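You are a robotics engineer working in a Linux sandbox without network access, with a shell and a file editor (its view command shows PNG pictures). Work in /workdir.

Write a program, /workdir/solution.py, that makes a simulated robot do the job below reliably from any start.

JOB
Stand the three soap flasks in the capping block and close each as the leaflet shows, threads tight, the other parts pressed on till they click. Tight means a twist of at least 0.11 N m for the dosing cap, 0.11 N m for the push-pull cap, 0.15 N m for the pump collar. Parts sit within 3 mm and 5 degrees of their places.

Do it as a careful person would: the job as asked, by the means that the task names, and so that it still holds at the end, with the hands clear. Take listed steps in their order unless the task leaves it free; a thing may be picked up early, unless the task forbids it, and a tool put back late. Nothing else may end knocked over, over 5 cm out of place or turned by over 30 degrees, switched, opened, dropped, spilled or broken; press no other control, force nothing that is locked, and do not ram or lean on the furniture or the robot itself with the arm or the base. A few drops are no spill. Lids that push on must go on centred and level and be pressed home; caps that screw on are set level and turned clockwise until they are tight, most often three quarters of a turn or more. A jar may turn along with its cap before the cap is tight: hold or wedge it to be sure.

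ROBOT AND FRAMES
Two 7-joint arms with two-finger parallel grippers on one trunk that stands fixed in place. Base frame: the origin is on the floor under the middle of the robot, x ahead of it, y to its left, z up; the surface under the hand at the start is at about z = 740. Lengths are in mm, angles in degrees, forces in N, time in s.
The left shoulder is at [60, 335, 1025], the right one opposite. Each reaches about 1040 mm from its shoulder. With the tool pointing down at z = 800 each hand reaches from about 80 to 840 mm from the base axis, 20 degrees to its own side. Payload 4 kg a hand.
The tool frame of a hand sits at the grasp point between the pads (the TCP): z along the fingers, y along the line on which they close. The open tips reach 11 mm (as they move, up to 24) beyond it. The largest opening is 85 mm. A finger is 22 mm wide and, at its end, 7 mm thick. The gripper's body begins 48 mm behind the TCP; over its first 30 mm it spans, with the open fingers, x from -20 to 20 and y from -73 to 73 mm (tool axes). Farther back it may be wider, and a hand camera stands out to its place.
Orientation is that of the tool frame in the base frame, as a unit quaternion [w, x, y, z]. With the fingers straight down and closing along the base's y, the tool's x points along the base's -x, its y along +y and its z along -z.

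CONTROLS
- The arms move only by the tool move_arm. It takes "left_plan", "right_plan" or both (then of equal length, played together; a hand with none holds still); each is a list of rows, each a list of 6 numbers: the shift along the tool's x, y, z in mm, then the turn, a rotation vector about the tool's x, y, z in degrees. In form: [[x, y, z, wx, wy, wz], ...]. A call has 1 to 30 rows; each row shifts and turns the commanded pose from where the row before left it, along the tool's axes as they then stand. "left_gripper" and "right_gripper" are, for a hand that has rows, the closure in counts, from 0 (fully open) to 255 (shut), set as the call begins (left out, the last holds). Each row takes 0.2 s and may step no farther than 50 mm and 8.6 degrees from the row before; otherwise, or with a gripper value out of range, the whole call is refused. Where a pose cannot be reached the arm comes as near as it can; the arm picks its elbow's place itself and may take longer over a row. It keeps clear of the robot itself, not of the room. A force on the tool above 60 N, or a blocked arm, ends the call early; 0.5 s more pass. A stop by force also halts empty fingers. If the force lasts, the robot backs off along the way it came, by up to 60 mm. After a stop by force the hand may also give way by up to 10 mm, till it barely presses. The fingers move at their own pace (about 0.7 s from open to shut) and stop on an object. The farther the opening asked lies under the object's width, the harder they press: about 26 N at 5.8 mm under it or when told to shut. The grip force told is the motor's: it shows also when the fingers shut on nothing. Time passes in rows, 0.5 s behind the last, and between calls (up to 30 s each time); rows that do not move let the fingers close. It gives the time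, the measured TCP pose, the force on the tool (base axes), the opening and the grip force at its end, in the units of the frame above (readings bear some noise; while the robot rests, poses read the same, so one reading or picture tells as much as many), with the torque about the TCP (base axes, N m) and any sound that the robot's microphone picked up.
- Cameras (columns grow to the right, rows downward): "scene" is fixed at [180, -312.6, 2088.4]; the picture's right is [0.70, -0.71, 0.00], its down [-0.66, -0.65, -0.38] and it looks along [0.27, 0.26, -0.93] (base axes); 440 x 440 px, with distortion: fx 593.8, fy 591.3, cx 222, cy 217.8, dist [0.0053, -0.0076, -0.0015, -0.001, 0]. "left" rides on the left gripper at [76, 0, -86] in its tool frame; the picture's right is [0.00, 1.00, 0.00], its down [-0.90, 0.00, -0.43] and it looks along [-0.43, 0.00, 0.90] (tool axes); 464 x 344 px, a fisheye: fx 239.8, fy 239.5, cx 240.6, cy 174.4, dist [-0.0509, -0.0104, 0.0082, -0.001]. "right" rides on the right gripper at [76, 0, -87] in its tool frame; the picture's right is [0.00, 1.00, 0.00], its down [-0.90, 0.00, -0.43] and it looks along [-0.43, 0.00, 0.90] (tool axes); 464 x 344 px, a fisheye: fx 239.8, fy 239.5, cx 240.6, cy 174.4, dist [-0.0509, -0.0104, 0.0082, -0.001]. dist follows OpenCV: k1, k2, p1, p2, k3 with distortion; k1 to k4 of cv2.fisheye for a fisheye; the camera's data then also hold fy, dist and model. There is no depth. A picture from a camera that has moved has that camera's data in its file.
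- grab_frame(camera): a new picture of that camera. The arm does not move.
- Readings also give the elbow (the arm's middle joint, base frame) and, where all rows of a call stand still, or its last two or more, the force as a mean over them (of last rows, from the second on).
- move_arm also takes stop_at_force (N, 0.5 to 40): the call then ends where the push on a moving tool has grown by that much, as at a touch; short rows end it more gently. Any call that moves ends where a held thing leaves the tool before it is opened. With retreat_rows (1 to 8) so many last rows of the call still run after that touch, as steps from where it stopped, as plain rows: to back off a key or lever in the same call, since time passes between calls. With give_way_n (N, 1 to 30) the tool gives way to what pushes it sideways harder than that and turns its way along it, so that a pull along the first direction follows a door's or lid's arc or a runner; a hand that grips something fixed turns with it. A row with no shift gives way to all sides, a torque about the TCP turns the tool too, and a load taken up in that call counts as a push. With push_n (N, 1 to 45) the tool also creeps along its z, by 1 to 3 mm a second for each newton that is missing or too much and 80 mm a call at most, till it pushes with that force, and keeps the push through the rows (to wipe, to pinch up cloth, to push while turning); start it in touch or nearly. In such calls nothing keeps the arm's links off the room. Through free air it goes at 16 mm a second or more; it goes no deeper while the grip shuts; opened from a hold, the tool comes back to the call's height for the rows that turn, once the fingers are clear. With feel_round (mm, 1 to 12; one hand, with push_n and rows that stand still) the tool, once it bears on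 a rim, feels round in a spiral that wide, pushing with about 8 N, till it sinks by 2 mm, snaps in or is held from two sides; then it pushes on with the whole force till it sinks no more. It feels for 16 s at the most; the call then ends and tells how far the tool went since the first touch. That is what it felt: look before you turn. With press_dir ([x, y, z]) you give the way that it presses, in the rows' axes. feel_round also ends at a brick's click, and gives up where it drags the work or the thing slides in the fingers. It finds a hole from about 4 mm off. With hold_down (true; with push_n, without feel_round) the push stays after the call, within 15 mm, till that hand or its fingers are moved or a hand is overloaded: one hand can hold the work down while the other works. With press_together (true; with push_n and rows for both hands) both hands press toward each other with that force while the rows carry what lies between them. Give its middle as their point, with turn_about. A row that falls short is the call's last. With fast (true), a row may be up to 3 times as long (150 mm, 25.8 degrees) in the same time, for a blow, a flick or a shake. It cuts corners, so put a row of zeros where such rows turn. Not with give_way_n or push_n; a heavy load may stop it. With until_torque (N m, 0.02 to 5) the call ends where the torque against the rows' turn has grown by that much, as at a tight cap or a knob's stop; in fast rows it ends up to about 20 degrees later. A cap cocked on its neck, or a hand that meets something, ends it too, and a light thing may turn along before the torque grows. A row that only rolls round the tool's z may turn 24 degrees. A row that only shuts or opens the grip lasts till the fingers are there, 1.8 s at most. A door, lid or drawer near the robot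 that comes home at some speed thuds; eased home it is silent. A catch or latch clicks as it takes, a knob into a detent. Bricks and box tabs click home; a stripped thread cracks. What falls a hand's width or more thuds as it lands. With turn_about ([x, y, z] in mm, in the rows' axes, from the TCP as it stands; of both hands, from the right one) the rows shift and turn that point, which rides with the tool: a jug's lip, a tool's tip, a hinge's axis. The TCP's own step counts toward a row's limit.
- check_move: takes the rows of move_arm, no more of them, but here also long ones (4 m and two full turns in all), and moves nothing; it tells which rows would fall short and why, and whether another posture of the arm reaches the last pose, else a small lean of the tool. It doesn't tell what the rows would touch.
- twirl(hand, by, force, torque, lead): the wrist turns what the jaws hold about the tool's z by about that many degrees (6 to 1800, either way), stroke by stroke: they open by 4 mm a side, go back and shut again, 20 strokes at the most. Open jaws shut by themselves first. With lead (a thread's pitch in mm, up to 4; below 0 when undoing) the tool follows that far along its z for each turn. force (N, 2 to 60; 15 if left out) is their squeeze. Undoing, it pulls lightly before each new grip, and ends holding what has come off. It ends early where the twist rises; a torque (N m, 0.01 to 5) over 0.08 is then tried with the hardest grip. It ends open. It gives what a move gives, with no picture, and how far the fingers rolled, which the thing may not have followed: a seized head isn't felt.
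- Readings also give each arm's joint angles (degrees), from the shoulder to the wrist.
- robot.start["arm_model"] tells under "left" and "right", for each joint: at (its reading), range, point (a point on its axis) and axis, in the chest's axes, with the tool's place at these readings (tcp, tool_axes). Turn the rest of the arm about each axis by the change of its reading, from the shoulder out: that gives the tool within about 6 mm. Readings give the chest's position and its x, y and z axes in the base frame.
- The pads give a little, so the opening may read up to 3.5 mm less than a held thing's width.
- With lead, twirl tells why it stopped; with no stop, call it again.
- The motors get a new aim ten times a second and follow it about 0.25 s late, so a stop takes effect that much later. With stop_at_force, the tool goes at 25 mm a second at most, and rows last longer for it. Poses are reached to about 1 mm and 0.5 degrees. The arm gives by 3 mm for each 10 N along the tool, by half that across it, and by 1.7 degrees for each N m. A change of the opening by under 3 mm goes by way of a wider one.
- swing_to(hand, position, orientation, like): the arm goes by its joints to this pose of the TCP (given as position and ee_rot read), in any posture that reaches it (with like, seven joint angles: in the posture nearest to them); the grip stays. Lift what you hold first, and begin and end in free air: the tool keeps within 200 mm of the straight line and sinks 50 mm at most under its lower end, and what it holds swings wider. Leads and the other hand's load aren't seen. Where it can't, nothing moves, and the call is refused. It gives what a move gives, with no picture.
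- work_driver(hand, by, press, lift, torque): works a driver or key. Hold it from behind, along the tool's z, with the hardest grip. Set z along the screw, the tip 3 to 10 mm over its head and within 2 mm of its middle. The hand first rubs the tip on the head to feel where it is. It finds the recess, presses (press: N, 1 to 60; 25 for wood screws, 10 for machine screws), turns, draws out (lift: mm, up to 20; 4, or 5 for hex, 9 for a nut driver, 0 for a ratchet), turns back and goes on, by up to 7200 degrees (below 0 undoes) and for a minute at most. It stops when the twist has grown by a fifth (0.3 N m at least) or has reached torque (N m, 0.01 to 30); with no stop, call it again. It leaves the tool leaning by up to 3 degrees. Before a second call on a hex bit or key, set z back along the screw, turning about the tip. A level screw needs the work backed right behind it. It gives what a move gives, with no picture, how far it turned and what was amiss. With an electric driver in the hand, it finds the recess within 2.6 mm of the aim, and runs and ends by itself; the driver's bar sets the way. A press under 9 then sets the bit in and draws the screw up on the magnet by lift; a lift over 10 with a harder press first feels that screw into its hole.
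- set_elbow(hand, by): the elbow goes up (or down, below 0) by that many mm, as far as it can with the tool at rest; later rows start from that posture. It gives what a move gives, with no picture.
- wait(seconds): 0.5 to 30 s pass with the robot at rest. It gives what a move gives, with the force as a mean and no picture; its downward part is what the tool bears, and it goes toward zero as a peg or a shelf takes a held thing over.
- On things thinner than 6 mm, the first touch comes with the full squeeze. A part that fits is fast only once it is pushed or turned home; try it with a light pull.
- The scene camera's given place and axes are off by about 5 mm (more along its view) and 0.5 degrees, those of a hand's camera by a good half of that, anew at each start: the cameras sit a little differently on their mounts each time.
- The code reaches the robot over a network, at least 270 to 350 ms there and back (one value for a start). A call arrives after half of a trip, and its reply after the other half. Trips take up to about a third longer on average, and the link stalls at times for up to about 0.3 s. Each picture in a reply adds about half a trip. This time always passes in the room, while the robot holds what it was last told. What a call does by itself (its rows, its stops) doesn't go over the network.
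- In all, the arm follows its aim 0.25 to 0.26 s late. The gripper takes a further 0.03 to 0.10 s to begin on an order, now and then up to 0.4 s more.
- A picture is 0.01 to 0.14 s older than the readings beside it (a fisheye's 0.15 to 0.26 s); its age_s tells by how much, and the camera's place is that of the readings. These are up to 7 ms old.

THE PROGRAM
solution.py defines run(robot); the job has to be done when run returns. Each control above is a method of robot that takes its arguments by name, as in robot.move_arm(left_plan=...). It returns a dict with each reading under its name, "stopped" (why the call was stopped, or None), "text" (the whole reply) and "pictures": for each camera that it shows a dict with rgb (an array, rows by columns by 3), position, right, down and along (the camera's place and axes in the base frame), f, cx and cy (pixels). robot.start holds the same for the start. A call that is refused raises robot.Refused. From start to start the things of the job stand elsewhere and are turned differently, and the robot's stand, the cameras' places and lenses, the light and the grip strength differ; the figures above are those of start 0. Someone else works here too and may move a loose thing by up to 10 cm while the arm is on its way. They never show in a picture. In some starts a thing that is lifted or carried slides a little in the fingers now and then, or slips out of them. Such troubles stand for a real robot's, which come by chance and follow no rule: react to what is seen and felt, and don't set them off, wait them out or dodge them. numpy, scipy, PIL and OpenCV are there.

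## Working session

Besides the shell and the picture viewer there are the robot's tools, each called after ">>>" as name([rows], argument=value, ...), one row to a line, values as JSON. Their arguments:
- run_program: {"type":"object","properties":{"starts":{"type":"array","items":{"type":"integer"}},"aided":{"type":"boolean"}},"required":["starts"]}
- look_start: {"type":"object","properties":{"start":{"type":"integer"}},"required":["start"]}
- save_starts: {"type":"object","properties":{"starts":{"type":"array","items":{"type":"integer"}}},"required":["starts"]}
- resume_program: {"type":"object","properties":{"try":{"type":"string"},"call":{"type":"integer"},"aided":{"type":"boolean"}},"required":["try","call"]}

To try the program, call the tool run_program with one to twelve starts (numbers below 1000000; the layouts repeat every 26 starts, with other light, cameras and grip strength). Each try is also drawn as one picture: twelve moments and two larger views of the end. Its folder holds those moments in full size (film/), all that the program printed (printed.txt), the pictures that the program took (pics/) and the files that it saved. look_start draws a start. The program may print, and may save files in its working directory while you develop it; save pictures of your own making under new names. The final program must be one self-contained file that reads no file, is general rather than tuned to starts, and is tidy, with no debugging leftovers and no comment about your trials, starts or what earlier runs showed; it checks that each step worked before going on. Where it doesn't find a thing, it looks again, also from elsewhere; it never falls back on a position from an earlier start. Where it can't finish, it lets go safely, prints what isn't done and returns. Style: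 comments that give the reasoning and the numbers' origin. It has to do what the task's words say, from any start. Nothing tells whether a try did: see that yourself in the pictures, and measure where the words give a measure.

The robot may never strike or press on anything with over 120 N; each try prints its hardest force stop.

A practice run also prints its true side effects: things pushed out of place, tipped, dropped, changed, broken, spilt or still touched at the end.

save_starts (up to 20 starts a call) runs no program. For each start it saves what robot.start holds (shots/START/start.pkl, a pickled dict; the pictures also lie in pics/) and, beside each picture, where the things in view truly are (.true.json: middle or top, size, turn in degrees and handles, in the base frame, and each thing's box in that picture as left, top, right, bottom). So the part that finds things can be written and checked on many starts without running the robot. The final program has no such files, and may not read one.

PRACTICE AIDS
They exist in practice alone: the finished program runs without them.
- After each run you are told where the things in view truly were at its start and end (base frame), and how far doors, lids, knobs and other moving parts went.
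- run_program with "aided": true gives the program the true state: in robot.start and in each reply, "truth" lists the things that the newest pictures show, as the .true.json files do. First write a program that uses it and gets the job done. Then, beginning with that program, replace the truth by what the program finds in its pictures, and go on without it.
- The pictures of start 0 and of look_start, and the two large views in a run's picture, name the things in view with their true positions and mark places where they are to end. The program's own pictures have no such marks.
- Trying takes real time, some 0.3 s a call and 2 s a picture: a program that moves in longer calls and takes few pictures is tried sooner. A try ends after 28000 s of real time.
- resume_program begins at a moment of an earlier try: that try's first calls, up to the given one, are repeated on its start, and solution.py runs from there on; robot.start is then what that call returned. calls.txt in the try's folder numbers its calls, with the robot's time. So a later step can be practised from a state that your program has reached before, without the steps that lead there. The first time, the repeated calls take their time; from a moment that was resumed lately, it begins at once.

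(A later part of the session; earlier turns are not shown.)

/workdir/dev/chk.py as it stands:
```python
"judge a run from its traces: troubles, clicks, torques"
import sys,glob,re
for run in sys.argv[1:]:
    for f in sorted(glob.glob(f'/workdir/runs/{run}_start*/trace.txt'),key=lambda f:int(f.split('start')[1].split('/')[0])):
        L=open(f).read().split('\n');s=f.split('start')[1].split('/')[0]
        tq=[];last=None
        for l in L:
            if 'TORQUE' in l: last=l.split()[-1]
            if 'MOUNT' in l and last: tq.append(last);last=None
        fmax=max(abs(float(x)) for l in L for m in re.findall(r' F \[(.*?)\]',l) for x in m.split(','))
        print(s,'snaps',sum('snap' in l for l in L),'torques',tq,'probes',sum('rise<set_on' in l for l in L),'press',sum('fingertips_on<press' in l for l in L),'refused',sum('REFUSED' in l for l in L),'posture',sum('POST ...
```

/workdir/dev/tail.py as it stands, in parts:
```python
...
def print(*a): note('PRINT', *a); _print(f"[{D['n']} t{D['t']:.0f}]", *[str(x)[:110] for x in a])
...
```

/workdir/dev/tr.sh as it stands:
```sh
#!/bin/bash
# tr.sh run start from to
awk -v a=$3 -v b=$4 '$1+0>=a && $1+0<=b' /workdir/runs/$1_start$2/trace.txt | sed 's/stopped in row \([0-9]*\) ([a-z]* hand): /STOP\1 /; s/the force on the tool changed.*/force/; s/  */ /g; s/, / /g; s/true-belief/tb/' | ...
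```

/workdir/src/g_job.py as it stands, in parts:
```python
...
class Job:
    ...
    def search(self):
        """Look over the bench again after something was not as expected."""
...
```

```bash
cd /workdir; python3 dev/chk.py 033; grep -E "PICK|PRINT|LOOK sight|MOUNT" runs/033_start122/trace.txt | awk '$1>215' | sed 's/  */ /g; s/true-belief/tb/' | cut -c1-190; dev/tr.sh 033 122 455 526 190
```

```text
116 snaps 4 torques ['0.22', '0.18', '0.42'] probes 0 press 0 refused 4 posture 0 Fmax 12.9 sounds {'thud'}  cpu 118
117 snaps 4 torques ['0.17', '0.22', '0.47'] probes 1 press 0 refused 0 posture 0 Fmax 4.1 sounds set()  cpu 93
118 snaps 4 torques ['0.17', '0.17', '0.41'] probes 0 press 0 refused 0 posture 0 Fmax 3.5 sounds set()  cpu 121
119 snaps 4 torques ['0.19', '0.18', '0.41'] probes 1 press 0 refused 0 posture 0 Fmax 2.3 sounds set()  cpu 80
120 snaps 4 torques ['0.20', '0.22', '0.40'] probes 0 press 0 refused 0 posture 0 Fmax 4.0 sounds set()  cpu 144
121 snaps 4 torques ['0.24', '0.22', '0.31'] probes 9 press 0 refused 2 posture 0 Fmax 3.1 sounds set()  cpu 108
122 snaps 1 torques [] probes 9 press 0 refused 0 posture 2 Fmax 3.2 sounds {'thud'}  cpu 185
123 snaps 4 torques ['0.24', '0.21', '0.53'] probes 0 press 0 refused 0 posture 0 Fmax 3.3 sounds set()  cpu 91
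124 snaps 4 torques ['0.18', '0.24', '0.57'] probes 0 press 0 refused 0 posture 0 Fmax 4.3 sounds set()  cpu 150
125 snaps 4 torques ['0.18', '0.18', '0.31'] probes 0 press 0 refused 0 posture 1 Fmax 3.0 sounds set()  cpu 102
126 snaps 4 torques ['0.19', '0.22', '0.31'] probes 0 press 0 refused 0 posture 0 Fmax 3.7 sounds set()  cpu 99
127 snaps 4 torques ['0.22', '0.28', '0.32'] probes 6 press 0 refused 0 posture 0 Fmax 13.5 sounds set()  cpu 84
218 t674 PRINT green flask: the green flask slipped out of the fingers
248 t771 == MOUNT green flask
248 t771 PICK green flask right lean 44/46 cost 16 open 48 from [542.1 196.2 766. ] tilt 90 to [420. 180. 740.] held [-52.3 0. 63.9]
252 t782 LOOK sight green flask tb [0.1 0.4 0. ] tool [ 0. 0.4 -0.1] tilt 90 yaw -108.0 foot 740.0
271 t838 PICK green flask left lean 0/0 cost 4 open 48 from [419.5 179.9 740. ] tilt 0 to [660.4 49.8 748. ] held [ 0. 0. 82.1]
274 t846 LOOK sight green flask tb [0.5 0.1 0. ] tool [-0. -0.5 -0. ] tilt 0 yaw -80.0 foot 740.0
286 t876 == MOUNT pink flask
286 t876 PICK pink flask right lean 0/0 cost 7 open 48 from [507.8 70.6 740. ] tilt 0 to [660.2 -34.4 748. ] held [ 0. 0. 82.1]
289 t886 LOOK sight pink flask tb [ 0.2 -0.6 0. ] tool [-0.4 0.5 0. ] tilt 0 yaw -121.0 foot 740.0
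302 t915 == MOUNT insert
302 t915 PICK insert left lean 0/0 cost 10 open 30 from [480. -80. 740.] tilt 0 to [660.7 134.2 859. ] held [ 0. 0. 37.]
306 t927 LOOK sight insert tb [1. 0. 0.] tool [-0.4 -0.9 -0. ] tilt 0 yaw 165.0 foot 740.0
312 t938 PRINT insert: the insert slipped out of the fingers
345 t1037 == MOUNT insert
345 t1037 PICK insert right lean 1/18 cost 8 open 40 from [ 564. -113.6 755.9] tilt 109 to [493.5 -80. 753. ] held [-9.6 0. 14.2]
348 t1056 LOOK sight insert tb [ 0.6 0.3 -0.5] tool [0.4 0.5 0.5] tilt 108 yaw 152.0 foot 730.0
366 t1107 PICK insert left lean 37/52 cost 16 open 40 from [485.9 -81.6 755.9] tilt 109 to [480. -80. 743.5] held [-9.5 0. 23.5]
370 t1125 LOOK sight insert tb [-0.1 0.3 -0.5] tool [0.4 0.3 0.3] tilt 108 yaw -102.0 foot 730.0
390 t1187 PICK insert left lean 0/0 cost 10 open 30 from [480.9 -77.6 740. ] tilt 0 to [660.7 134.2 859. ] held [ 0. 0. 37.]
394 t1206 LOOK sight insert tb [ 0.1 0.6 -0. ] tool [-0.6 0. -0. ] tilt 0 yaw 7.0 foot 740.0
405 t1225 == MOUNT dosing cap
405 t1225 PICK dosing cap right lean 0/0 cost 10 open 50 from [ 683.1 -371.1 758. ] tilt 90 to [ 458.8 -133.2 758. ] held [-28. 0. 6.9]
409 t1235 LOOK sight dosing cap tb [ 0.4 -0.4 -1. ] tool [ 0.5 -0.3 1. ] tilt 90 yaw 13.0 foot 737.0
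428 t1283 PICK dosing cap left lean 44/46 cost 15 open 50 from [ 457.9 -128.7 758. ] tilt 90 to [ 440. -140. 740.] held [-17.8 0. 30.4]
432 t1294 LOOK sight dosing cap tb [-1. 0.3 -1. ] tool [1.3 0.6 0.1] tilt 89 yaw -74.0 foot 734.0
452 t1360 PICK dosing cap left lean 0/0 cost 4 open 50 from [ 439.7 -140.1 740. ] tilt 0 to [660.7 134.2 854. ] held [ 0. 0. 34.9]
456 t1370 LOOK sight dosing cap tb [ 0.3 0.1 -0. ] tool [-0.3 -0.1 0. ] tilt 0 yaw -126.0 foot 740.0
499 t1448 PRINT dosing cap: the dosing cap would not go on
502 t1455 PRINT dosing cap: the hand has run into something
504 t1458 PRINT dosing cap: the hand has run into something
506 t1461 PRINT dosing cap: the hand has run into something
508 t1464 PRINT dosing cap: the hand has run into something
510 t1468 PRINT dosing cap: the hand has run into something
512 t1471 PRINT dosing cap: the hand has run into something
514 t1474 PRINT dosing cap: the hand has run into something
516 t1477 PRINT dosing cap: the hand has run into something
518 t1481 PRINT dosing cap: the hand has run into something
524 t1490 PRINT Not done: dosing cap, push-pull cap, nozzle, dust cover, pump, collar, pump head.
455 t1370 . sw l travel<sight 0 [440.3 -140.5 828.5] e [ 0.6 -0.4 0.5] F [0.2 -0.3 0.3] Tz 0.01 w 50.6 0.0 
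456 t1370 LOOK sight dosing cap tb [ 0.3 0.1 -0. ] tool [-0.3 -0.1 0. ] tilt 0 yaw -126.0 foot 740.0
456 t1370 TRACK dosing cap match 0.90 ('err' array([-0.3 0.3 0. ]))
457 t1372 . sw l take_hold<pick 0 [439.8 -139.5 813.3] e [0.1 0.3 0.3] F [0.4 0.2 -0.5] Tz -0.01 w 50.6 0.1 
458 t1375 . mo l take_hold<pick 10 [440.0 -139.5 773.5] e [ 0.3 0.3 -1.4] F [0.4 0.5 -0.9] Tz -0.01 w 50.6 0.1 
459 t1377 . mo l set_opening<grip 1 [440.1 -139.6 773.9] e [ 0.4 0.2 -1. ] F [0.6 -0.3 0.4] Tz 0.03 w 35.1 36.2 
460 t1379 . mo l rise<pick 3 [441.1 -141.3 827.9] e [ 1.4 -1.5 -0.1] F [0.5 -0.5 -0.8] Tz 0.04 w 35.1 37.1 
461 t1382 . sw l travel<set_on 0 [441.1 -141.2 980.4] e [0. 0.1 0.4] F [-0.7 0.3 0.9] Tz 0.01 w 35.1 36.2 
462 t1384 . sw l travel<set_on 0 [660.6 134.9 948.8] e [-0.3 0.4 -0.7] F [-1.0 0.5 -0.2] Tz 0.01 w 35.1 36.2 
463 t1385 . sw l set_on<mount 0 [660.8 134.5 930.8] e [-0.1 -0. -0.7] F [-0.9 0.4 0.1] Tz 0.02 w 35.1 36.2 
464 t1387 . mo l bear_down<set_on 23 [660.7 134.9 927.6] e [-0.2 0.4 41.4] F [0.0 -0.7 0.5] Tz 0.02 w 35.1 37.0 STOP5 force
465 t1389 . mo l bear_down<set_on 22 [660.8 134.5 927.6] e [ 0.1 -0.4 42.1] F [-1.6 0.0 1.8] Tz 0.01 w 35.1 37.4 STOP3 force
466 t1390 . mo l rise<set_on 1 [660.7 133.6 931.8] e [-0.1 -0.9 0.3] F [-0.6 0.3 0.4] Tz 0.0 w 35.1 36.6 
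467 t1391 . sw l set_on<mount 0 [662.0 134.6 931.1] e [-0.5 0.1 -0.4] F [0.1 -0.1 1.2] Tz 0.0 w 35.1 36.7 
468 t1394 . mo l bear_down<set_on 23 [662.6 133.9 917.2] e [ 0.1 -0.6 31.3] F [1.0 0.3 -0.7] Tz -0.01 w 35.1 36.9 STOP9 force
469 t1396 . mo l bear_down<set_on 16 [661.6 133.6 916.0] e [-1. -0.3 30.5] F [-0.2 0.0 0.5] Tz 0.02 w 35.1 37.0 STOP4 force
470 t1397 . mo l bear_down<set_on 16 [661.7 133.8 916.1] e [ 0.1 0.2 30.6] F [-0.5 0.3 0.3] Tz 0.02 w 35.1 36.7 STOP3 force
471 t1399 . mo l rise<set_on 1 [661.5 133.9 933.3] e [-0.2 0.1 1.8] F [-0.5 0.9 -2.2] Tz -0.03 w 35.1 36.8 
472 t1400 . sw l set_on<mount 0 [661.1 136.2 932.7] e [0.2 0.1 1.2] F [-0.4 -0.4 -1.8] Tz 0.0 w 35.1 36.0 
473 t1403 . mo l bear_down<set_on 24 [661.3 136.0 916.1] e [ 0.4 -0.1 31.8] F [1.1 -0.4 -1.9] Tz 0.01 w 35.1 36.7 STOP11 force
474 t1405 . mo l bear_down<set_on 16 [661.2 135.9 916.1] e [-0.1 -0.1 30.6] F [0.4 0.0 -2.6] Tz -0.02 w 35.1 36.5 STOP3 force
475 t1407 . mo l rise<set_on 1 [661.1 134.3 931.0] e [-0.1 -1.6 -0.5] F [0.5 0.5 -1.2] Tz -0.03 w 35.1 36.6 
476 t1408 . sw l set_on<mount 0 [659.4 133.7 931.7] e [ 0.1 -0.8 0.2] F [1.2 -0.3 -1.9] Tz 0.03 w 35.1 36.7 
477 t1411 . mo l bear_down<set_on 24 [659.7 133.7 916.0] e [ 0.4 -0.8 30.7] F [-0.3 0.5 -2.5] Tz 0.04 w 35.1 36.2 STOP11 force
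478 t1412 . mo l bear_down<set_on 16 [659.8 133.9 916.0] e [ 0.1 0.2 30.5] F [0.7 -0.4 -2.3] Tz -0.01 w 35.1 36.7 STOP3 force
479 t1414 . mo l rise<set_on 1 [659.1 134.2 931.1] e [-0.7 0.3 -0.4] F [0.8 -0.9 -1.9] Tz -0.04 w 35.1 36.6 
480 t1415 . sw l set_on<mount 0 [660.7 132.4 930.8] e [-0.2 -0.5 -0.7] F [-0.1 -0.3 -2.6] Tz 0.02 w 35.1 37.4 
481 t1418 . mo l bear_down<set_on 23 [660.2 132.4 915.8] e [-0.7 -0.5 29.6] F [0.4 0.1 0.3] Tz -0.01 w 35.1 36.3 STOP11 force
482 t1419 . mo l bear_down<set_on 16 [660.2 132.5 915.8] e [ 0. 0.1 30.3] F [0.4 0.8 0.3] Tz 0.01 w 35.1 37.1 STOP3 force
483 t1420 . mo l rise<set_on 1 [660.0 131.7 931.4] e [-0.2 -0.8 -0.1] F [1.0 0.7 -1.8] Tz -0.01 w 35.1 36.4 
484 t1421 . sw l set_on<mount 0 [662.8 135.9 931.3] e [-0.2 -0.7 -0.2] F [0.0 -0.3 -2.4] Tz -0.01 w 35.1 36.5 
485 t1424 . mo l bear_down<set_on 23 [662.9 136.1 916.4] e [-0.1 -0.5 30.7] F [-0.2 -0.4 1.3] Tz -0.01 w 35.1 36.9 STOP10 force
486 t1426 . mo l bear_down<set_on 16 [662.4 136.2 916.2] e [-0.5 0.1 30.7] F [0.2 0.3 1.3] Tz -0.01 w 35.1 36.7 STOP4 force
487 t1427 . mo l rise<set_on 1 [662.4 137.6 929.5] e [ 0. 1.4 -2. ] F [-0.1 -0.3 -2.1] Tz 0.02 w 35.1 36.6 
488 t1428 . sw l set_on<mount 0 [659.3 136.1 931.7] e [ 0.5 -0.5 0.2] F [1.7 -0.6 -1.3] Tz 0.0 w 35.1 36.5 
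489 t1431 . mo l bear_down<set_on 24 [659.1 136.2 916.2] e [ 0.3 -0.4 30.9] F [1.6 -1.2 -2.1] Tz -0.03 w 35.1 37.0 STOP11 force
490 t1433 . mo l bear_down<set_on 16 [658.9 136.2 916.2] e [-0.2 0. 30.7] F [1.5 -1.3 -0.7] Tz -0.02 w 35.1 36.5 STOP3 force
491 t1434 . mo l rise<set_on 1 [659.0 137.4 931.7] e [0.1 1.2 0.2] F [1.6 -1.1 -0.1] Tz 0.01 w 35.1 36.9 
492 t1435 . sw l set_on<mount 0 [658.4 132.3 931.6] e [-0.4 -0.1 0.1] F [-0.3 1.1 -0.8] Tz 0.0 w 35.1 37.1 
493 t1438 . mo l bear_down<set_on 24 [658.6 132.7 915.9] e [-0.2 0.3 30.5] F [1.1 -0.8 0.8] Tz -0.04 w 35.1 36.8 STOP11 force
494 t1440 . mo l bear_down<set_on 16 [658.6 132.6 915.9] e [ 0. -0.1 30.4] F [0.8 -0.4 0.2] Tz 0.0 w 35.1 36.9 STOP4 force
495 t1441 . mo l rise<set_on 1 [659.3 133.8 930.1] e [ 0.7 1.2 -1.4] F [0.3 -0.9 -1.1] Tz 0.02 w 35.1 36.4 
496 t1442 . sw l set_on<mount 0 [662.0 133.4 930.7] e [-1. 1. -0.8] F [-1.0 1.0 -2.4] Tz -0.02 w 35.1 36.4 
497 t1445 . mo l bear_down<set_on 23 [662.2 132.4 916.3] e [-0.8 0. 30. ] F [-1.2 1.8 -1.5] Tz 0.01 w 35.1 37.3 STOP10 force
498 t1447 . mo l bear_down<set_on 16 [661.7 132.3 916.2] e [-0.5 -0.1 30.7] F [-0.6 0.9 -0.2] Tz 0.03 w 35.1 36.3 STOP3 force
499 t1448 . mo l rise<set_on 1 [662.8 132.5 931.8] e [1.1 0.2 0.3] F [-1.2 1.4 -1.0] Tz -0.01 w 35.1 37.1 
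499 t1448 PRINT dosing cap: the dosing cap would not go on
500 t1449 . mo l rise<free_hands 1 [662.5 131.9 947.6] e [ 0.8 -0.4 -0.9] F [0.8 -0.4 -1.1] Tz 0.02 w 35.1 37.1 
501 t1452 . sw l travel<set_down 0 [479.5 140.3 980.0] e [-0.7 -0.1 0. ] F [-0.2 -0.8 -1.5] Tz -0.02 w 35.1 36.5 
502 t1455 . sw l travel<set_down 0 [493.4 133.1 859.7] e [13.2 -7.3 56.2] F [-1.4 1.0 1.9] Tz -0.04 w 33.6 36.6 stopped (left hand): the force on the tool passed its limit at 60 N (the readi
502 t1455 PRINT dosing cap: the hand has run into something
503 t1456 . mo l rise<free_hands 1 [495.4 133.7 876.2] e [ 2. 0.6 -0.5] F [1.4 -0.8 -2.2] Tz -0.01 w 33.6 36.6 
504 t1458 . sw l travel<set_down 0 [495.8 133.8 857.8] e [15.7 -6.6 54.3] F [1.2 -0.6 -1.8] Tz -0.01 w 34.2 36.9 stopped (left hand): the force on the tool passed its limit at 83 N (the read
504 t1458 PRINT dosing cap: the hand has run into something
505 t1459 . mo l rise<free_hands 1 [496.5 134.8 875.1] e [0.7 1. 0.3] F [0.0 -0.3 -1.5] Tz 0.01 w 34.2 36.5 
506 t1461 . sw l travel<set_down 0 [496.8 136.8 856.9] e [16.9 -3.6 53.4] F [-0.7 0.6 2.9] Tz 0.03 w 34.5 36.8 stopped (left hand): the force on the tool passed its limit at 74 N (the readin
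506 t1461 PRINT dosing cap: the hand has run into something
507 t1462 . mo l rise<free_hands 1 [497.3 136.7 874.3] e [ 0.5 -0.1 0.4] F [-0.5 -0.4 -0.2] Tz 0.02 w 34.5 36.5 
508 t1464 . sw l travel<set_down 0 [495.8 136.2 854.8] e [16. -4.2 51.3] F [-1.4 1.7 3.2] Tz -0.02 w 36.2 35.8 stopped (left hand): the force on the tool passed its limit at 72 N (the readin
508 t1464 PRINT dosing cap: the hand has run into something
509 t1465 . mo l rise<free_hands 1 [496.6 134.8 872.4] e [ 0.8 -1.4 0.6] F [0.2 -1.3 -3.2] Tz -0.05 w 36.2 36.0 
510 t1468 . sw l travel<set_down 0 [495.4 133.5 854.7] e [15.7 -6.8 51.2] F [-1.3 0.0 1.5] Tz 0.01 w 36.2 35.9 stopped (left hand): the force on the tool passed its limit at 78 N (the readin
510 t1468 PRINT dosing cap: the hand has run into something
511 t1469 . mo l rise<free_hands 1 [496.4 134.5 871.7] e [1. 1. 0.] F [-0.3 0.9 -1.1] Tz 0.02 w 36.2 35.4 
512 t1471 . sw l travel<set_down 0 [496.5 134.1 854.7] e [16.9 -6. 51.2] F [-0.3 0.1 0.3] Tz -0.01 w 36.2 35.8 stopped (left hand): the force on the tool passed its limit at 71 N (the readin
512 t1471 PRINT dosing cap: the hand has run into something
513 t1472 . mo l rise<free_hands 1 [497.2 133.1 871.7] e [ 0.7 -1. 0. ] F [-0.5 0.7 -1.0] Tz 0.02 w 36.2 35.9 
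514 t1474 . sw l travel<set_down 0 [496.7 132.3 854.7] e [17.1 -7.7 51.2] F [0.6 -0.3 0.2] Tz -0.01 w 36.2 35.5 stopped (left hand): the force on the tool passed its limit at 76 N (the readi
514 t1474 PRINT dosing cap: the hand has run into something
515 t1475 . mo l rise<free_hands 1 [497.3 133.1 871.1] e [ 0.6 0.8 -0.6] F [0.2 1.8 -1.9] Tz -0.02 w 36.2 35.7 
516 t1477 . sw l travel<set_down 0 [496.6 134.1 854.4] e [17. -5.8 50.9] F [-0.3 -0.3 1.3] Tz -0.03 w 36.2 35.2 stopped (left hand): the force on the tool passed its limit at 77 N (the readi
516 t1477 PRINT dosing cap: the hand has run into something
517 t1478 . mo l rise<free_hands 1 [495.6 134.9 871.2] e [-1. 0.8 -0.2] F [-0.1 0.4 -2.1] Tz -0.01 w 36.2 35.3 
518 t1481 . sw l travel<set_down 0 [495.6 135.6 854.8] e [15.9 -4.1 51.3] F [-0.4 0.3 1.4] Tz 0.01 w 36.2 35.5 stopped (left hand): the force on the tool passed its limit at 73 N (the readin
518 t1481 PRINT dosing cap: the hand has run into something
519 t1482 . mo l rise<free_hands 1 [496.2 135.2 870.0] e [ 0.6 -0.4 -1.8] F [-0.7 -0.2 -2.2] Tz 0.04 w 36.2 35.1 
520 t1484 . sw l travel<set_down 0 [493.6 133.9 854.6] e [13.9 -5.8 51.1] F [-2.0 0.5 2.5] Tz 0.05 w 36.2 35.3 stopped (left hand): the force on the tool passed its limit at 80 N (the readin
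521 t1485 . mo l bear_down<withdraw 29 [493.8 133.8 854.7] e [ 0.2 -0.1 90.7] F [0.1 -0.3 -0.3] Tz -0.01 w 36.2 35.3 STOP2 force
522 t1486 . mo l set_opening<release 1 [495.3 134.5 854.5] e [ 1.5 0.7 -0.2] F [0.2 0.0 -0.1] Tz 0.03 w 48.4 0.1 
523 t1488 . mo l rise<let_go 3 [495.2 134.7 909.8] e [ 1.4 0.9 -0.1] F [0.0 -0.4 -0.5] Tz 0.0 w 48.4 0.1 
524 t1490 . sw l park<withdraw 0 [399.9 450.3 1069.9] e [-0.1 0.3 -0.1] F [-0.5 -0.2 0.0] Tz 0.0 w 47.9 0.0 
524 t1490 PRINT Not done: dosing cap push-pull cap nozzle dust cover pump collar pump head.
524 t1490 END cpu 185
```

View /workdir/runs/033_start122/film.png

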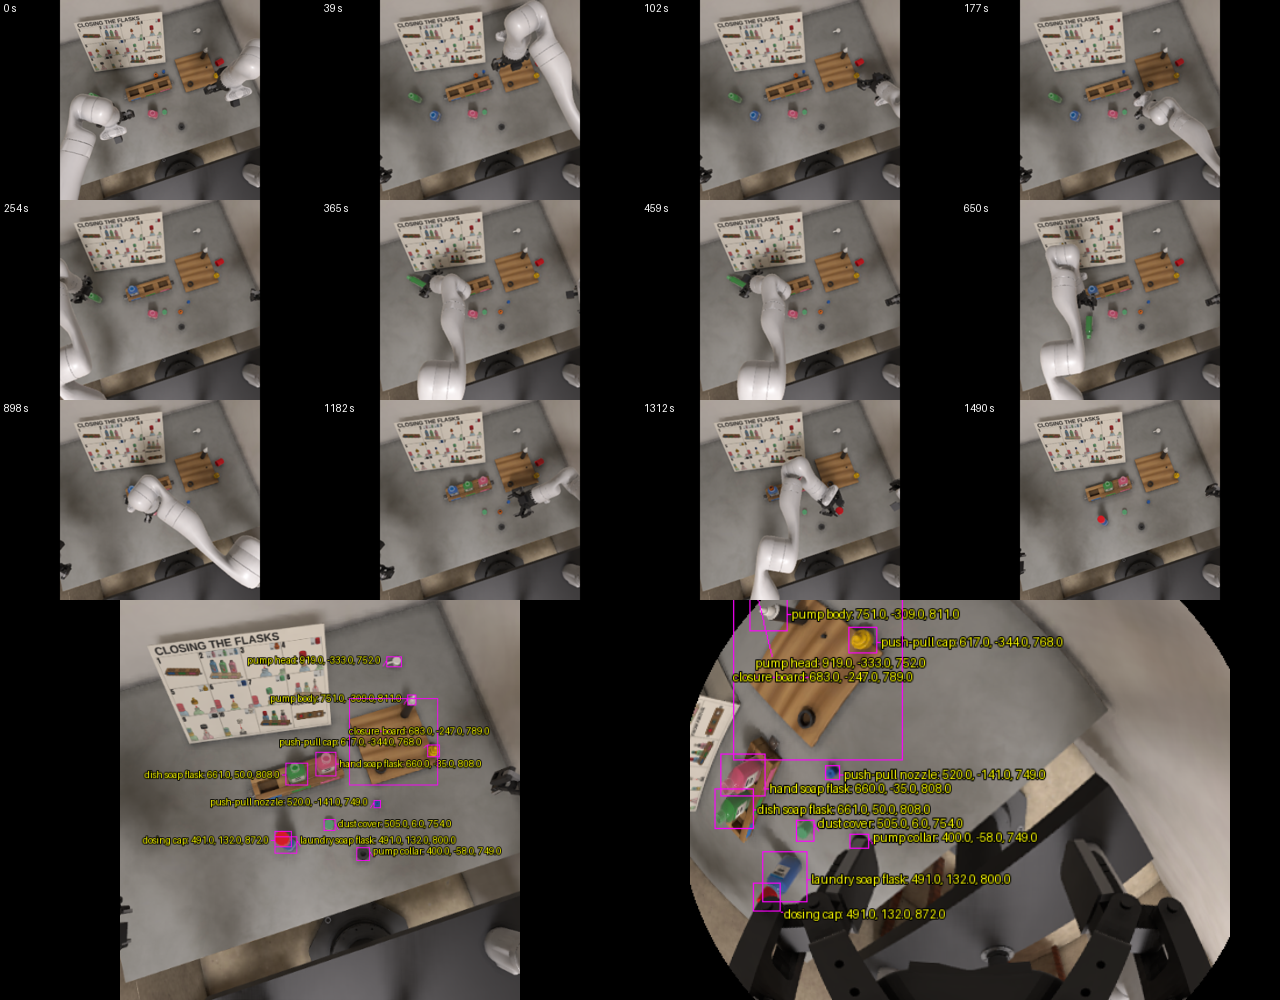

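```bash
cd /workdir; grep -E "PICK|PRINT|LOOK sight|MOUNT" runs/033_start121/trace.txt | grep -i collar | sed 's/  */ /g; s/true-belief/tb/' | cut -c1-190; dev/tr.sh 033 121 322 366 150; echo; grep -n "set_on<mount" runs/033_start127/trace.txt | cut -d: -f2 | cut -c1-60 | tr '\n' ';' | sed 's/  */ /g'
```

```text
316 t790 == MOUNT collar
316 t790 PICK collar right lean 0/0 cost 6 open 46 from [ 749.9 -353.5 749.5] tilt 0 to [660.4 -83.8 855. ] held [ 0. 0. 27.2]
320 t797 LOOK sight collar tb [-1.9 -2.5 -4.5] tool [-1.1 2.9 4.5] tilt 22 yaw -69.0 foot 740.0
363 t890 PRINT collar: the collar would not go on
400 t991 == MOUNT collar
400 t991 PICK collar right lean 12/12 cost 3 open 46 from [ 478.2 -122.3 740. ] tilt 0 to [660.4 -83.8 855. ] held [-4.2 0. 28.5]
403 t996 LOOK sight collar tb [-0.2 0.3 -0. ] tool [-0.3 -0.3 -0.1] tilt 0 yaw -56.0 foot 740.0
322 t801 . mo r take_hold<pick 6 [750.6 -354.4 776.5] e [-0.6 0. -0.3] F [-0.2 0.7 -1.0] Tz -0.04 w 46.0 0.0 
323 t802 . mo r set_opening<grip 1 [750.8 -354.7 777.3] e [-0.4 -0.3 0.5] F [-0.9 0.4 -0.5] Tz 0.03 w 34.8 19.7 
324 t804 . mo r rise<pick 2 [751.9 -354.6 814.4] e [ 0.7 -0.2 -1.1] F [0.4 -1.2 0.3] Tz -0.03 w 34.8 20.0 
325 t807 . sw r travel<set_on 0 [635.9 -92.8 1060.1] e [-0.8 0.6 0.1] F [0.0 0.2 -0.2] Tz -0.01 w 34.8 20.1 
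326 t809 . sw r travel<set_on 0 [660.5 -84.1 956.1] e [ 0.7 -0.1 0.1] F [0.1 -0.1 0.4] Tz -0.03 w 34.8 19.5 
327 t810 . sw r set_on<mount 0 [659.8 -83.9 938.4] e [-0. 0.1 0.4] F [0.1 0.8 0.1] Tz -0.01 w 34.8 19.9 
328 t815 . mo r bear_down<set_on 30 [660.6 -83.9 906.8] e [ 0.8 0.1 27.2] F [0.2 0.4 0.4] Tz -0.04 w 34.8 19.4 STOP20 force
329 t817 . mo r bear_down<set_on 14 [660.3 -84.1 906.7] e [-0.3 -0.2 26.7] F [-0.4 -0.6 -0.5] Tz -0.05 w 34.8 19.6 STOP4 force
330 t818 . mo r rise<set_on 2 [660.2 -83.7 937.8] e [-0.1 0.4 -0.2] F [-0.1 -0.7 -0.5] Tz 0.03 w 34.8 19.9 
331 t819 . sw r set_on<mount 0 [661.4 -84.2 938.5] e [-0. -0.2 0.5] F [-0.8 0.1 -0.6] Tz 0.01 w 34.8 19.5 
332 t824 . mo r bear_down<set_on 30 [661.8 -83.8 906.9] e [ 0.4 0.2 27.4] F [0.6 -0.8 1.2] Tz 0.01 w 34.8 19.5 STOP19 force
333 t825 . mo r bear_down<set_on 14 [662.1 -83.8 906.9] e [ 0.3 0. 26.9] F [-0.2 0.5 1.0] Tz -0.01 w 34.8 20.3 STOP3 force
334 t827 . mo r rise<set_on 2 [662.2 -83.6 937.9] e [ 0.1 0.2 -0.1] F [0.1 -0.4 -1.0] Tz 0.01 w 34.8 19.5 
335 t828 . sw r set_on<mount 0 [660.0 -82.3 939.1] e [0.2 0.1 1.1] F [0.2 0.1 0.7] Tz -0.02 w 34.8 19.8 
336 t832 . mo r bear_down<set_on 29 [660.3 -82.4 906.6] e [ 0.5 -0. 27.7] F [0.0 -1.2 0.1] Tz 0.0 w 34.8 20.4 STOP19 force
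337 t834 . mo r bear_down<set_on 14 [660.2 -82.4 906.2] e [-0.1 0. 26.2] F [0.0 -1.1 -0.2] Tz -0.01 w 34.8 20.2 STOP4 force
338 t835 . mo r rise<set_on 2 [660.1 -82.6 938.4] e [-0.1 -0.2 0.4] F [0.2 0.5 -0.2] Tz -0.03 w 34.8 19.4 
339 t836 . sw r set_on<mount 0 [658.8 -84.0 938.4] e [ 0.6 -0. 0.4] F [-0.9 0.1 0.0] Tz -0.02 w 34.8 20.3 
340 t841 . mo r bear_down<set_on 30 [658.9 -84.1 906.3] e [ 0.7 -0.1 26.7] F [0.5 0.6 0.3] Tz -0.02 w 34.8 19.4 STOP20 force
341 t842 . mo r bear_down<set_on 14 [659.4 -84.0 906.3] e [ 0.5 0.1 26.3] F [-0.1 0.8 0.4] Tz -0.02 w 34.8 19.9 STOP3 force
342 t844 . mo r rise<set_on 2 [658.4 -83.9 938.3] e [-1. 0.1 0.3] F [-0.4 -0.2 0.2] Tz 0.0 w 34.8 19.7 
343 t845 . sw r set_on<mount 0 [660.1 -85.7 938.6] e [ 0.3 -0.1 0.6] F [-0.2 0.5 0.2] Tz 0.02 w 34.8 19.4 
344 t850 . mo r bear_down<set_on 30 [660.1 -86.1 906.2] e [ 0.3 -0.5 26.8] F [0.0 -0.3 0.7] Tz 0.0 w 34.8 19.4 STOP19 force
345 t851 . mo r bear_down<set_on 14 [660.9 -85.8 906.2] e [ 0.8 0.3 26.2] F [-1.1 0.6 0.4] Tz 0.02 w 34.8 19.7 STOP3 force
346 t852 . mo r rise<set_on 2 [659.8 -85.9 937.5] e [-1.1 -0.1 -0.5] F [0.1 0.0 -0.1] Tz -0.01 w 34.8 19.8 
347 t853 . sw r set_on<mount 0 [661.6 -82.0 937.8] e [-0.4 -0.2 -0.2] F [0.5 -0.3 0.4] Tz -0.01 w 34.8 19.8 
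348 t858 . mo r bear_down<set_on 29 [662.8 -82.0 905.6] e [ 0.8 -0.2 25.4] F [-0.7 0.1 0.0] Tz 0.02 w 34.2 20.4 STOP20 force
349 t860 . mo r bear_down<set_on 13 [663.2 -82.2 902.3] e [ 0.4 -0.2 22.3] F [-1.1 0.4 1.1] Tz 0.04 w 34.2 19.2 STOP5 force
350 t862 . mo r bear_down<set_on 12 [663.1 -82.2 902.3] e [-0.1 0. 22.3] F [-0.1 0.0 0.5] Tz 0.0 w 34.2 20.2 STOP3 force
351 t864 . mo r rise<set_on 2 [662.0 -82.2 936.8] e [-1.1 0. -1.2] F [-0.1 0.3 0.6] Tz -0.01 w 34.2 20.2 
352 t865 . sw r set_on<mount 0 [657.3 -81.9 937.6] e [-0.4 -0.1 -0.4] F [0.3 0.0 0.1] Tz 0.02 w 34.2 19.6 
353 t870 . mo r bear_down<set_on 29 [657.8 -81.1 904.5] e [ 0.1 0.7 24.1] F [0.0 0.9 0.2] Tz -0.01 w 34.2 19.6 STOP20 force
354 t871 . mo r bear_down<set_on 13 [657.7 -81.2 904.4] e [-0.1 -0.1 24.4] F [0.1 -0.2 -0.1] Tz -0.01 w 34.2 19.7 STOP4 force
355 t872 . mo r rise<set_on 2 [658.7 -81.7 937.8] e [ 1. -0.5 -0.2] F [0.2 0.4 -0.9] Tz 0.01 w 34.2 19.8 
356 t874 . sw r set_on<mount 0 [658.3 -86.1 937.1] e [ 0.6 -0. -0.9] F [-0.2 -0.1 0.9] Tz 0.0 w 34.2 19.7 
357 t878 . mo r bear_down<set_on 29 [658.5 -85.8 905.9] e [ 0.8 0.3 25. ] F [-0.9 0.2 0.1] Tz 0.01 w 34.2 19.9 STOP19 force
358 t880 . mo r bear_down<set_on 13 [658.5 -85.7 905.7] e [ 0. 0.1 25.7] F [0.0 0.4 -0.8] Tz -0.01 w 34.2 19.2 STOP3 force
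359 t881 . mo r rise<set_on 2 [656.8 -86.1 938.1] e [-1.7 -0.4 0.1] F [-0.1 -1.0 -1.0] Tz 0.0 w 34.2 20.0 
360 t882 . sw r set_on<mount 0 [662.3 -85.9 938.2] e [0.3 0.2 0.2] F [0.0 0.7 0.4] Tz 0.01 w 34.2 20.2 
361 t887 . mo r bear_down<set_on 30 [662.5 -86.5 905.9] e [ 0.5 -0.4 26.1] F [-0.2 0.1 0.9] Tz 0.01 w 34.2 19.8 STOP20 force
362 t888 . mo r bear_down<set_on 13 [662.7 -86.0 905.8] e [ 0.2 0.5 25.8] F [-0.4 0.0 0.6] Tz -0.01 w 34.2 20.4 STOP3 force
363 t890 . mo r rise<set_on 2 [662.8 -86.8 938.8] e [ 0.1 -0.8 0.8] F [0.0 -0.6 0.6] Tz -0.01 w 34.2 20.3 
363 t890 PRINT collar: the collar would not go on
364 t891 . mo r rise<free_hands 1 [662.8 -85.4 955.1] e [0.1 0.6 0.1] F [0.4 -0.3 -1.0] Tz 0.02 w 34.2 19.9 
365 t895 . sw r travel<set_down 0 [479.6 -119.8 979.8] e [ 0.2 0.2 -0.2] F [0.4 -0.9 -0.2] Tz 0.03 w 34.2 19.6 
366 t897 . sw r travel<set_down 0 [479.9 -119.4 796.5] e [ 0.5 0.6 -0.5] F [0.0 -0.7 -1.2] Tz 0.03 w 34.2 19.4 

65 t192 . sw l set_on<mount 0 [659.6, 84.3, 881.2] e [ 0.3 ;81 t228 . sw l set_on<mount 0 [661.0, -0.4, 883.5] e [ 0.3 ;96 t261 . sw l set_on<mount 0 [660.5, -81.2, 883.1] e [ 0.2;111 t297 . sw r set_on<mount 0 [660.2, 83.0, 918.9] e [0.1 ;151 t389 . sw l set_on<mount 0 [661.9, 83.0, 934.1] e [ 0.4;155 t398 . sw l set_on<mount 0 [662.9, 83.4, 934.1] e [-0.2;159 t406 . sw l set_on<mount 0 [661.5, 84.8, 934.1] e [ 0. ;163 t414 . sw l set_on<mount 0 [659.5, 82.5, 933.4] e [-0.4;167 t423 . sw l set_on<mount 0 [661.6, 82.4, 933.9] e [ 0.1;171 t431 . sw l set_on<mount 0 [663.9, 85.4, 934.0] e [ 0.3;175 t440 . sw l set_on<mount 0 [659.2, 86.1, 933.4] e [-0.2;212 t528 . sw l set_on<mount 0 [658.2, -0.3, 909.2] e [ 0.2;252 t616 . sw r set_on<mount 0 [658.3, -1.3, 931.5] e [0.3 ;267 t648 . sw r set_on<mount 0 [659.1, -0.8, 934.9] e [-0.3;282 t679 .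 sw r set_on<mount 0 [658.8, -86.2, 994.8] e [ 0.;297 t709 . sw r set_on<mount 0 [659.0, -86.2, 938.2] e [ 0.;341 t813 . sw r set_on<mount 0 [660.2, -85.0, 948.7] e [0.1;
```

```bash
cd /workdir; dev/tr.sh 033 127 139 184 150; for s in 117 119; do grep -n "set_on<mount" runs/033_start$s/trace.txt | cut -d: -f2 | cut -c1-56 | tr '\n' ';' | sed 's/  */ /g'; echo; done
```

```text
139 t367 . sw r travel<close_ups 0 [437.6 -128.3 886.6] e [0.1 0.3 0.2] F [0.5 -0.1 0.0] Tz -0.01 w 85.3 0.0 
140 t367 LOOK close_ups dosing cap tb [ 0. -1. 0.] tool [0.3 1. 0. ] tilt 0 yaw 40.0 foot 740.0
140 t367 PICK dosing cap left lean 0/0 cost 5 open 50 from [ 480.2 -140.9 740. ] tilt 0 to [661.5 84.3 854. ] held [ 0. 0. 34.9]
141 t371 . sw r park<travel 0 [399.4 -350.6 1070.2] e [-0.6 -0.6 0.2] F [0.5 0.0 0.4] Tz 0.02 w 85.3 0.0 
142 t373 . mo l set_opening<travel 1 [400.3 450.0 1070.1] e [0.3 0. 0.1] F [-0.6 0.1 -0.5] Tz -0.01 w 50.3 0.1 
143 t376 . sw l travel<sight 0 [480.3 -141.3 827.9] e [ 0.1 -0.4 -0.1] F [0.1 -0.1 -1.1] Tz 0.02 w 50.3 0.0 
144 t376 LOOK sight dosing cap tb [-0.2 -0.1 -0. ] tool [0.2 0.2 0. ] tilt 0 yaw 40.0 foot 740.0
144 t376 TRACK dosing cap match 0.89 ('err' array([0.8 0.8 0. ]))
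145 t378 . sw l take_hold<pick 0 [480.6 -140.2 813.3] e [-0.1 0.2 0.3] F [0.1 0.3 -0.9] Tz 0.01 w 50.3 0.0 
146 t381 . mo l take_hold<pick 10 [481.0 -141.5 776.0] e [ 0.3 -1.1 1.1] F [-0.5 -0.2 -1.3] Tz -0.03 w 50.3 0.0 
147 t382 . mo l set_opening<grip 1 [481.0 -141.2 775.6] e [ 0.3 -0.8 0.7] F [0.6 0.6 -0.7] Tz 0.0 w 35.7 29.9 
148 t383 . mo l rise<pick 3 [479.9 -141.3 829.4] e [-0.8 -0.9 1.4] F [0.2 0.3 -0.8] Tz 0.0 w 35.7 30.0 
149 t386 . sw l travel<set_on 0 [480.3 -141.3 980.0] e [0.4 0. 0. ] F [-0.4 0.2 -0.9] Tz -0.02 w 35.7 29.6 
150 t388 . sw l travel<set_on 0 [661.7 84.1 951.6] e [ 0.2 0.6 -0.4] F [0.1 0.3 -0.6] Tz 0.01 w 35.7 30.2 
151 t389 . sw l set_on<mount 0 [661.9 83.0 934.1] e [ 0.4 -0.5 0.1] F [0.4 -0.1 -0.5] Tz 0.01 w 35.7 30.4 
152 t394 . mo l bear_down<set_on 24 [661.2 83.7 902.5] e [-0.3 0.2 14.6] F [-0.6 1.3 1.1] Tz 0.0 w 35.7 30.3 STOP20 force
153 t395 . mo l bear_down<set_on 8 [661.4 83.8 902.4] e [ 0.2 0.1 14.4] F [-1.7 0.6 0.9] Tz 0.0 w 35.7 29.4 STOP3 force
154 t396 . mo l rise<set_on 2 [661.9 82.2 936.6] e [ 0.5 -1.6 2.6] F [-0.5 -0.9 -0.2] Tz 0.02 w 35.7 30.3 
155 t398 . sw l set_on<mount 0 [662.9 83.4 934.1] e [-0.2 -0.1 0.1] F [-0.3 0.7 -0.5] Tz -0.01 w 35.7 30.2 
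156 t402 . mo l bear_down<set_on 24 [663.2 83.2 904.9] e [ 0.1 -0.3 17. ] F [0.2 1.0 0.8] Tz -0.02 w 35.7 30.0 STOP18 force
157 t404 . mo l bear_down<set_on 9 [663.3 83.2 904.9] e [ 0.1 0. 16.9] F [-1.3 0.3 -0.6] Tz -0.02 w 35.7 30.1 STOP3 force
158 t405 . mo l rise<set_on 2 [663.6 82.3 933.0] e [ 0.3 -0.9 -1. ] F [0.8 0.3 -0.4] Tz 0.0 w 35.7 29.4 
159 t406 . sw l set_on<mount 0 [661.5 84.8 934.1] e [ 0. -0.3 0.1] F [0.5 0.7 0.1] Tz 0.03 w 35.7 30.2 
160 t411 . mo l bear_down<set_on 24 [661.5 85.3 902.6] e [ 0. 0.2 14.7] F [-1.4 -0.1 0.7] Tz -0.01 w 35.7 29.7 STOP20 force
161 t412 . mo l bear_down<set_on 8 [661.6 85.1 902.7] e [ 0.1 -0.2 14.7] F [-0.6 -0.5 0.4] Tz 0.02 w 35.7 29.6 STOP3 force
162 t413 . mo l rise<set_on 2 [662.4 86.1 934.0] e [0.8 1. 0. ] F [-0.6 0.1 -0.7] Tz 0.03 w 35.7 29.7 
163 t414 . sw l set_on<mount 0 [659.5 82.5 933.4] e [-0.4 -1. -0.6] F [-1.2 -0.2 0.1] Tz -0.01 w 35.7 29.7 
164 t419 . mo l bear_down<set_on 23 [661.1 83.6 902.6] e [ 1.2 0.1 14. ] F [-0.7 1.5 1.1] Tz 0.01 w 35.7 29.9 STOP18 force
165 t421 . mo l bear_down<set_on 8 [660.9 83.8 902.4] e [-0.2 0.2 14.4] F [-0.3 0.2 0.7] Tz 0.04 w 35.7 29.4 STOP4 force
166 t422 . mo l rise<set_on 2 [660.4 83.4 934.1] e [-0.5 -0.4 0.1] F [-1.0 0.3 0.0] Tz -0.03 w 35.7 30.0 
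167 t423 . sw l set_on<mount 0 [661.6 82.4 933.9] e [ 0.1 0.5 -0.1] F [-0.5 -0.8 -0.8] Tz -0.02 w 35.7 29.7 
168 t427 . mo l bear_down<set_on 23 [660.7 82.7 903.1] e [-0.8 0.8 15. ] F [0.0 0.4 0.3] Tz 0.0 w 35.7 29.7 STOP18 force
169 t429 . mo l bear_down<set_on 8 [661.0 83.1 902.9] e [ 0.3 0.4 14.9] F [0.1 -0.6 0.2] Tz 0.0 w 35.7 29.4 STOP3 force
170 t430 . mo l rise<set_on 2 [662.2 82.4 931.9] e [ 1.2 -0.7 -2.1] F [0.5 -0.4 0.3] Tz 0.0 w 35.7 30.0 
171 t431 . sw l set_on<mount 0 [663.9 85.4 934.0] e [ 0.3 -0.2 0. ] F [-0.3 -0.1 0.0] Tz -0.02 w 35.7 29.8 
172 t436 . mo l bear_down<set_on 24 [663.3 86.1 904.9] e [-0.3 0.5 16.9] F [-0.1 -1.1 0.8] Tz -0.02 w 35.7 29.6 STOP19 force
173 t437 . mo l bear_down<set_on 9 [664.1 85.8 905.1] e [ 0.8 -0.3 17.1] F [-0.3 1.2 0.3] Tz -0.02 w 35.7 30.3 STOP3 force
174 t438 . mo l rise<set_on 2 [663.5 84.0 933.6] e [-0.6 -1.8 -0.4] F [0.4 -0.4 -0.2] Tz -0.01 w 35.7 29.9 
175 t440 . sw l set_on<mount 0 [659.2 86.1 933.4] e [-0.2 0.5 -0.6] F [-0.7 0.4 -0.2] Tz -0.01 w 35.7 29.7 
176 t444 . mo l bear_down<set_on 23 [659.4 85.5 902.7] e [ 0. -0.1 14.1] F [0.1 0.0 1.3] Tz 0.04 w 35.7 29.4 STOP17 force
177 t446 . mo l bear_down<set_on 8 [659.2 86.1 895.3] e [-0.2 0.6 7.3] F [-0.2 0.1 0.7] Tz 0.0 w 35.7 30.1 STOP8 force
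178 t449 . mo l twist<screw 10 [658.8 85.9 894.5] e [ 0.4 -0.8 0.1] F [2.6 -1.0 0.9] Tz 0.0 w 35.7 30.0 
178 t449 TWIST 80
179 t450 . mo l set_opening<release 1 [658.7 86.9 894.3] e [ 0.3 0.2 -0.1] F [0.2 1.3 0.2] Tz 0.01 w 48.4 0.0 
180 t458 . mo l regrip<screw 30 [661.5 86.7 893.6] e [ 0.6 0.1 -0.8] F [-1.0 -0.7 -0.1] Tz -0.04 w 48.4 0.0 
181 t460 . mo l regrip<screw 4 [660.0 86.6 894.8] e [-0.3 -0.6 0.4] F [0.0 -0.8 0.4] Tz -0.01 w 48.4 0.0 
182 t462 . sw l regrip<screw 0 [659.7 86.4 893.9] e [ 0.1 0.4 -0.1] F [0.7 0.3 -0.4] Tz 0.0 w 48.4 0.2 
183 t464 . mo l set_opening<grip 1 [660.0 86.1 893.5] e [ 0.4 0.1 -0.5] F [-0.3 0.4 0.0] Tz 0.03 w 34.7 29.5 
184 t470 . mo l twist<screw 24 [660.4 84.9 891.8] e [-0.1 -0.2 -0.1] F [-0.8 -0.7 0.2] Tz 0.0 w 34.7 29.2 
184 t470 TWIST 192
51 t172 . sw l set_on<mount 0 [660.0, 185.5, 883.4] e [;65 t209 . sw l set_on<mount 0 [659.4, 100.0, 883.6] e [;79 t245 . sw l set_on<mount 0 [659.7, 17.1, 883.9] e [0;94 t275 . sw l set_on<mount 0 [659.5, 186.2, 916.0] e [;109 t304 . sw r set_on<mount 0 [655.9, 183.4, 933.5] e ;147 t403 . sw l set_on<mount 0 [659.1, 102.2, 909.0] e ;199 t533 . sw l set_on<mount 0 [660.2, 99.9, 929.5] e [;214 t563 . sw l set_on<mount 0 [659.5, 99.6, 934.7] e [;229 t596 . sw r set_on<mount 0 [656.7, 15.2, 993.6] e [;244 t628 . sw r set_on<mount 0 [656.6, 15.5, 939.0] e [;248 t637 . sw r set_on<mount 0 [658.7, 15.5, 939.3] e [;287 t733 . sw l set_on<mount 0 [657.7, 15.6, 949.2] e [;
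45 t130 . sw l set_on<mount 0 [611.2, 184.3, 883.3] e [;59 t160 . sw l set_on<mount 0 [611.7, 100.1, 882.9] e [;72 t194 . sw l set_on<mount 0 [611.6, 15.8, 883.9] e [0;88 t234 . sw r set_on<mount 0 [609.1, 183.8, 917.8] e [;105 t269 . sw r set_on<mount 0 [607.4, 178.9, 930.6] e ;143 t367 . sw r set_on<mount 0 [607.9, 98.8, 909.3] e [;183 t464 . sw l set_on<mount 0 [610.7, 100.0, 929.1] e ;198 t493 . sw l set_on<mount 0 [610.4, 99.7, 933.0] e [;213 t524 . sw r set_on<mount 0 [608.1, 15.8, 994.2] e [;228 t556 . sw r set_on<mount 0 [608.5, 14.7, 938.7] e [;232 t566 . sw r set_on<mount 0 [610.0, 14.9, 939.4] e [;271 t667 . sw r set_on<mount 0 [609.8, 15.3, 948.5] e [;
```

```bash
cd /workdir; cat > dev/wt.py <<'E'
import re,glob,collections,numpy as np
W=collections.defaultdict(list);B=collections.defaultdict(list)
for f in glob.glob('/workdir/runs/03[13]_start*/trace.txt'):
    name=None
    for l in open(f):
        m=re.search(r'PICK (.*?) (left|right)',l)
        if m: name=m[1]
        m=re.search(r' \. sw (.) (\S+) .* F \[(.*?)\]',l)
        if m:
            z=float(m[3].split(',')[2])
            if m[2] in('travel<set_on','set_on<mount'): W[name].append(z)
            elif m[2] in ('travel<sight','take_hold<pick','travel<close_ups','overview<survey'): B[f.split('/')[3],m[1]].append(z)
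for k,v in W.items(): print(k,len(v),'%.2f +- %.2f'%(np.mean(v),np.std(v)))
print([round(np.mean(v),1) for v in B.values()],np.mean([np.std(v) for v in B.values()]))
E
python3 dev/wt.py; grep -l '"wait"\|wait(' runs/*/calls.txt 2>/dev/null | head -3; grep -h wait runs/*/calls.txt | head -3
```

```text
blue flask 58 -1.66 +- 0.60
green flask 93 -1.58 +- 0.52
pink flask 87 -1.62 +- 0.51
insert 74 0.05 +- 0.49
dosing cap 93 -0.23 +- 0.72
push-pull cap 73 0.05 +- 0.42
nozzle 68 -0.01 +- 0.47
dust cover 71 -0.05 +- 0.51
pump 66 -0.06 +- 0.44
collar 80 -0.15 +- 0.54
pump head 67 -0.04 +- 0.57
[np.float64(-0.1), np.float64(-0.0), np.float64(-0.2), np.float64(-0.1), np.float64(-0.1), np.float64(-0.0), np.float64(-0.1), np.float64(-0.1), np.float64(-0.2), np.float64(-0.1), np.float64(-0.1), np.float64(-0.0), np.float64(-0.0), np.float64(-0.0), np.float64(-0.0), np.float64(0.2), np.float64(0.2), np.float64(-0.0), np.float64(-0.1), np.float64(-0.1), np.float64(0.1), np.float64(0.0), np.float64(-0.1), np.float64(-0.1), np.float64(0.2), np.float64(0.1), np.float64(-0.1), np.float64(0.1), np.float64(0.1), np.float64(-0.1), np.float64(0.0), np.float64(0.1), np.float64(0.0), np.float64(-0.1), np.float64(0.1), np.float64(0.0), np.float64(-0.1), np.float64(0.1), np.float64(-0.0), np.float64(0.2), np.float64(0.2), np.float64(0.1), np.float64(-0.0), np.float64(0.1), np.float64(-0.1), np.float64(0.0), np.float64(0.1), np.float64(-0.0)] 0.5006834266003569
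3 16.5 s wait
7 29.2 s wait
9 32.0 s wait
```

```bash
cd /workdir; grep -rhi -m2 "mean" runs/00*/printed.txt runs/01*/printed.txt 2>/dev/null | cut -c1-400 | head -5; grep -rn "mean" dev/*.py | grep -vi "np.mean\|\.mean(" | head -5
```

```text
(no output)
```

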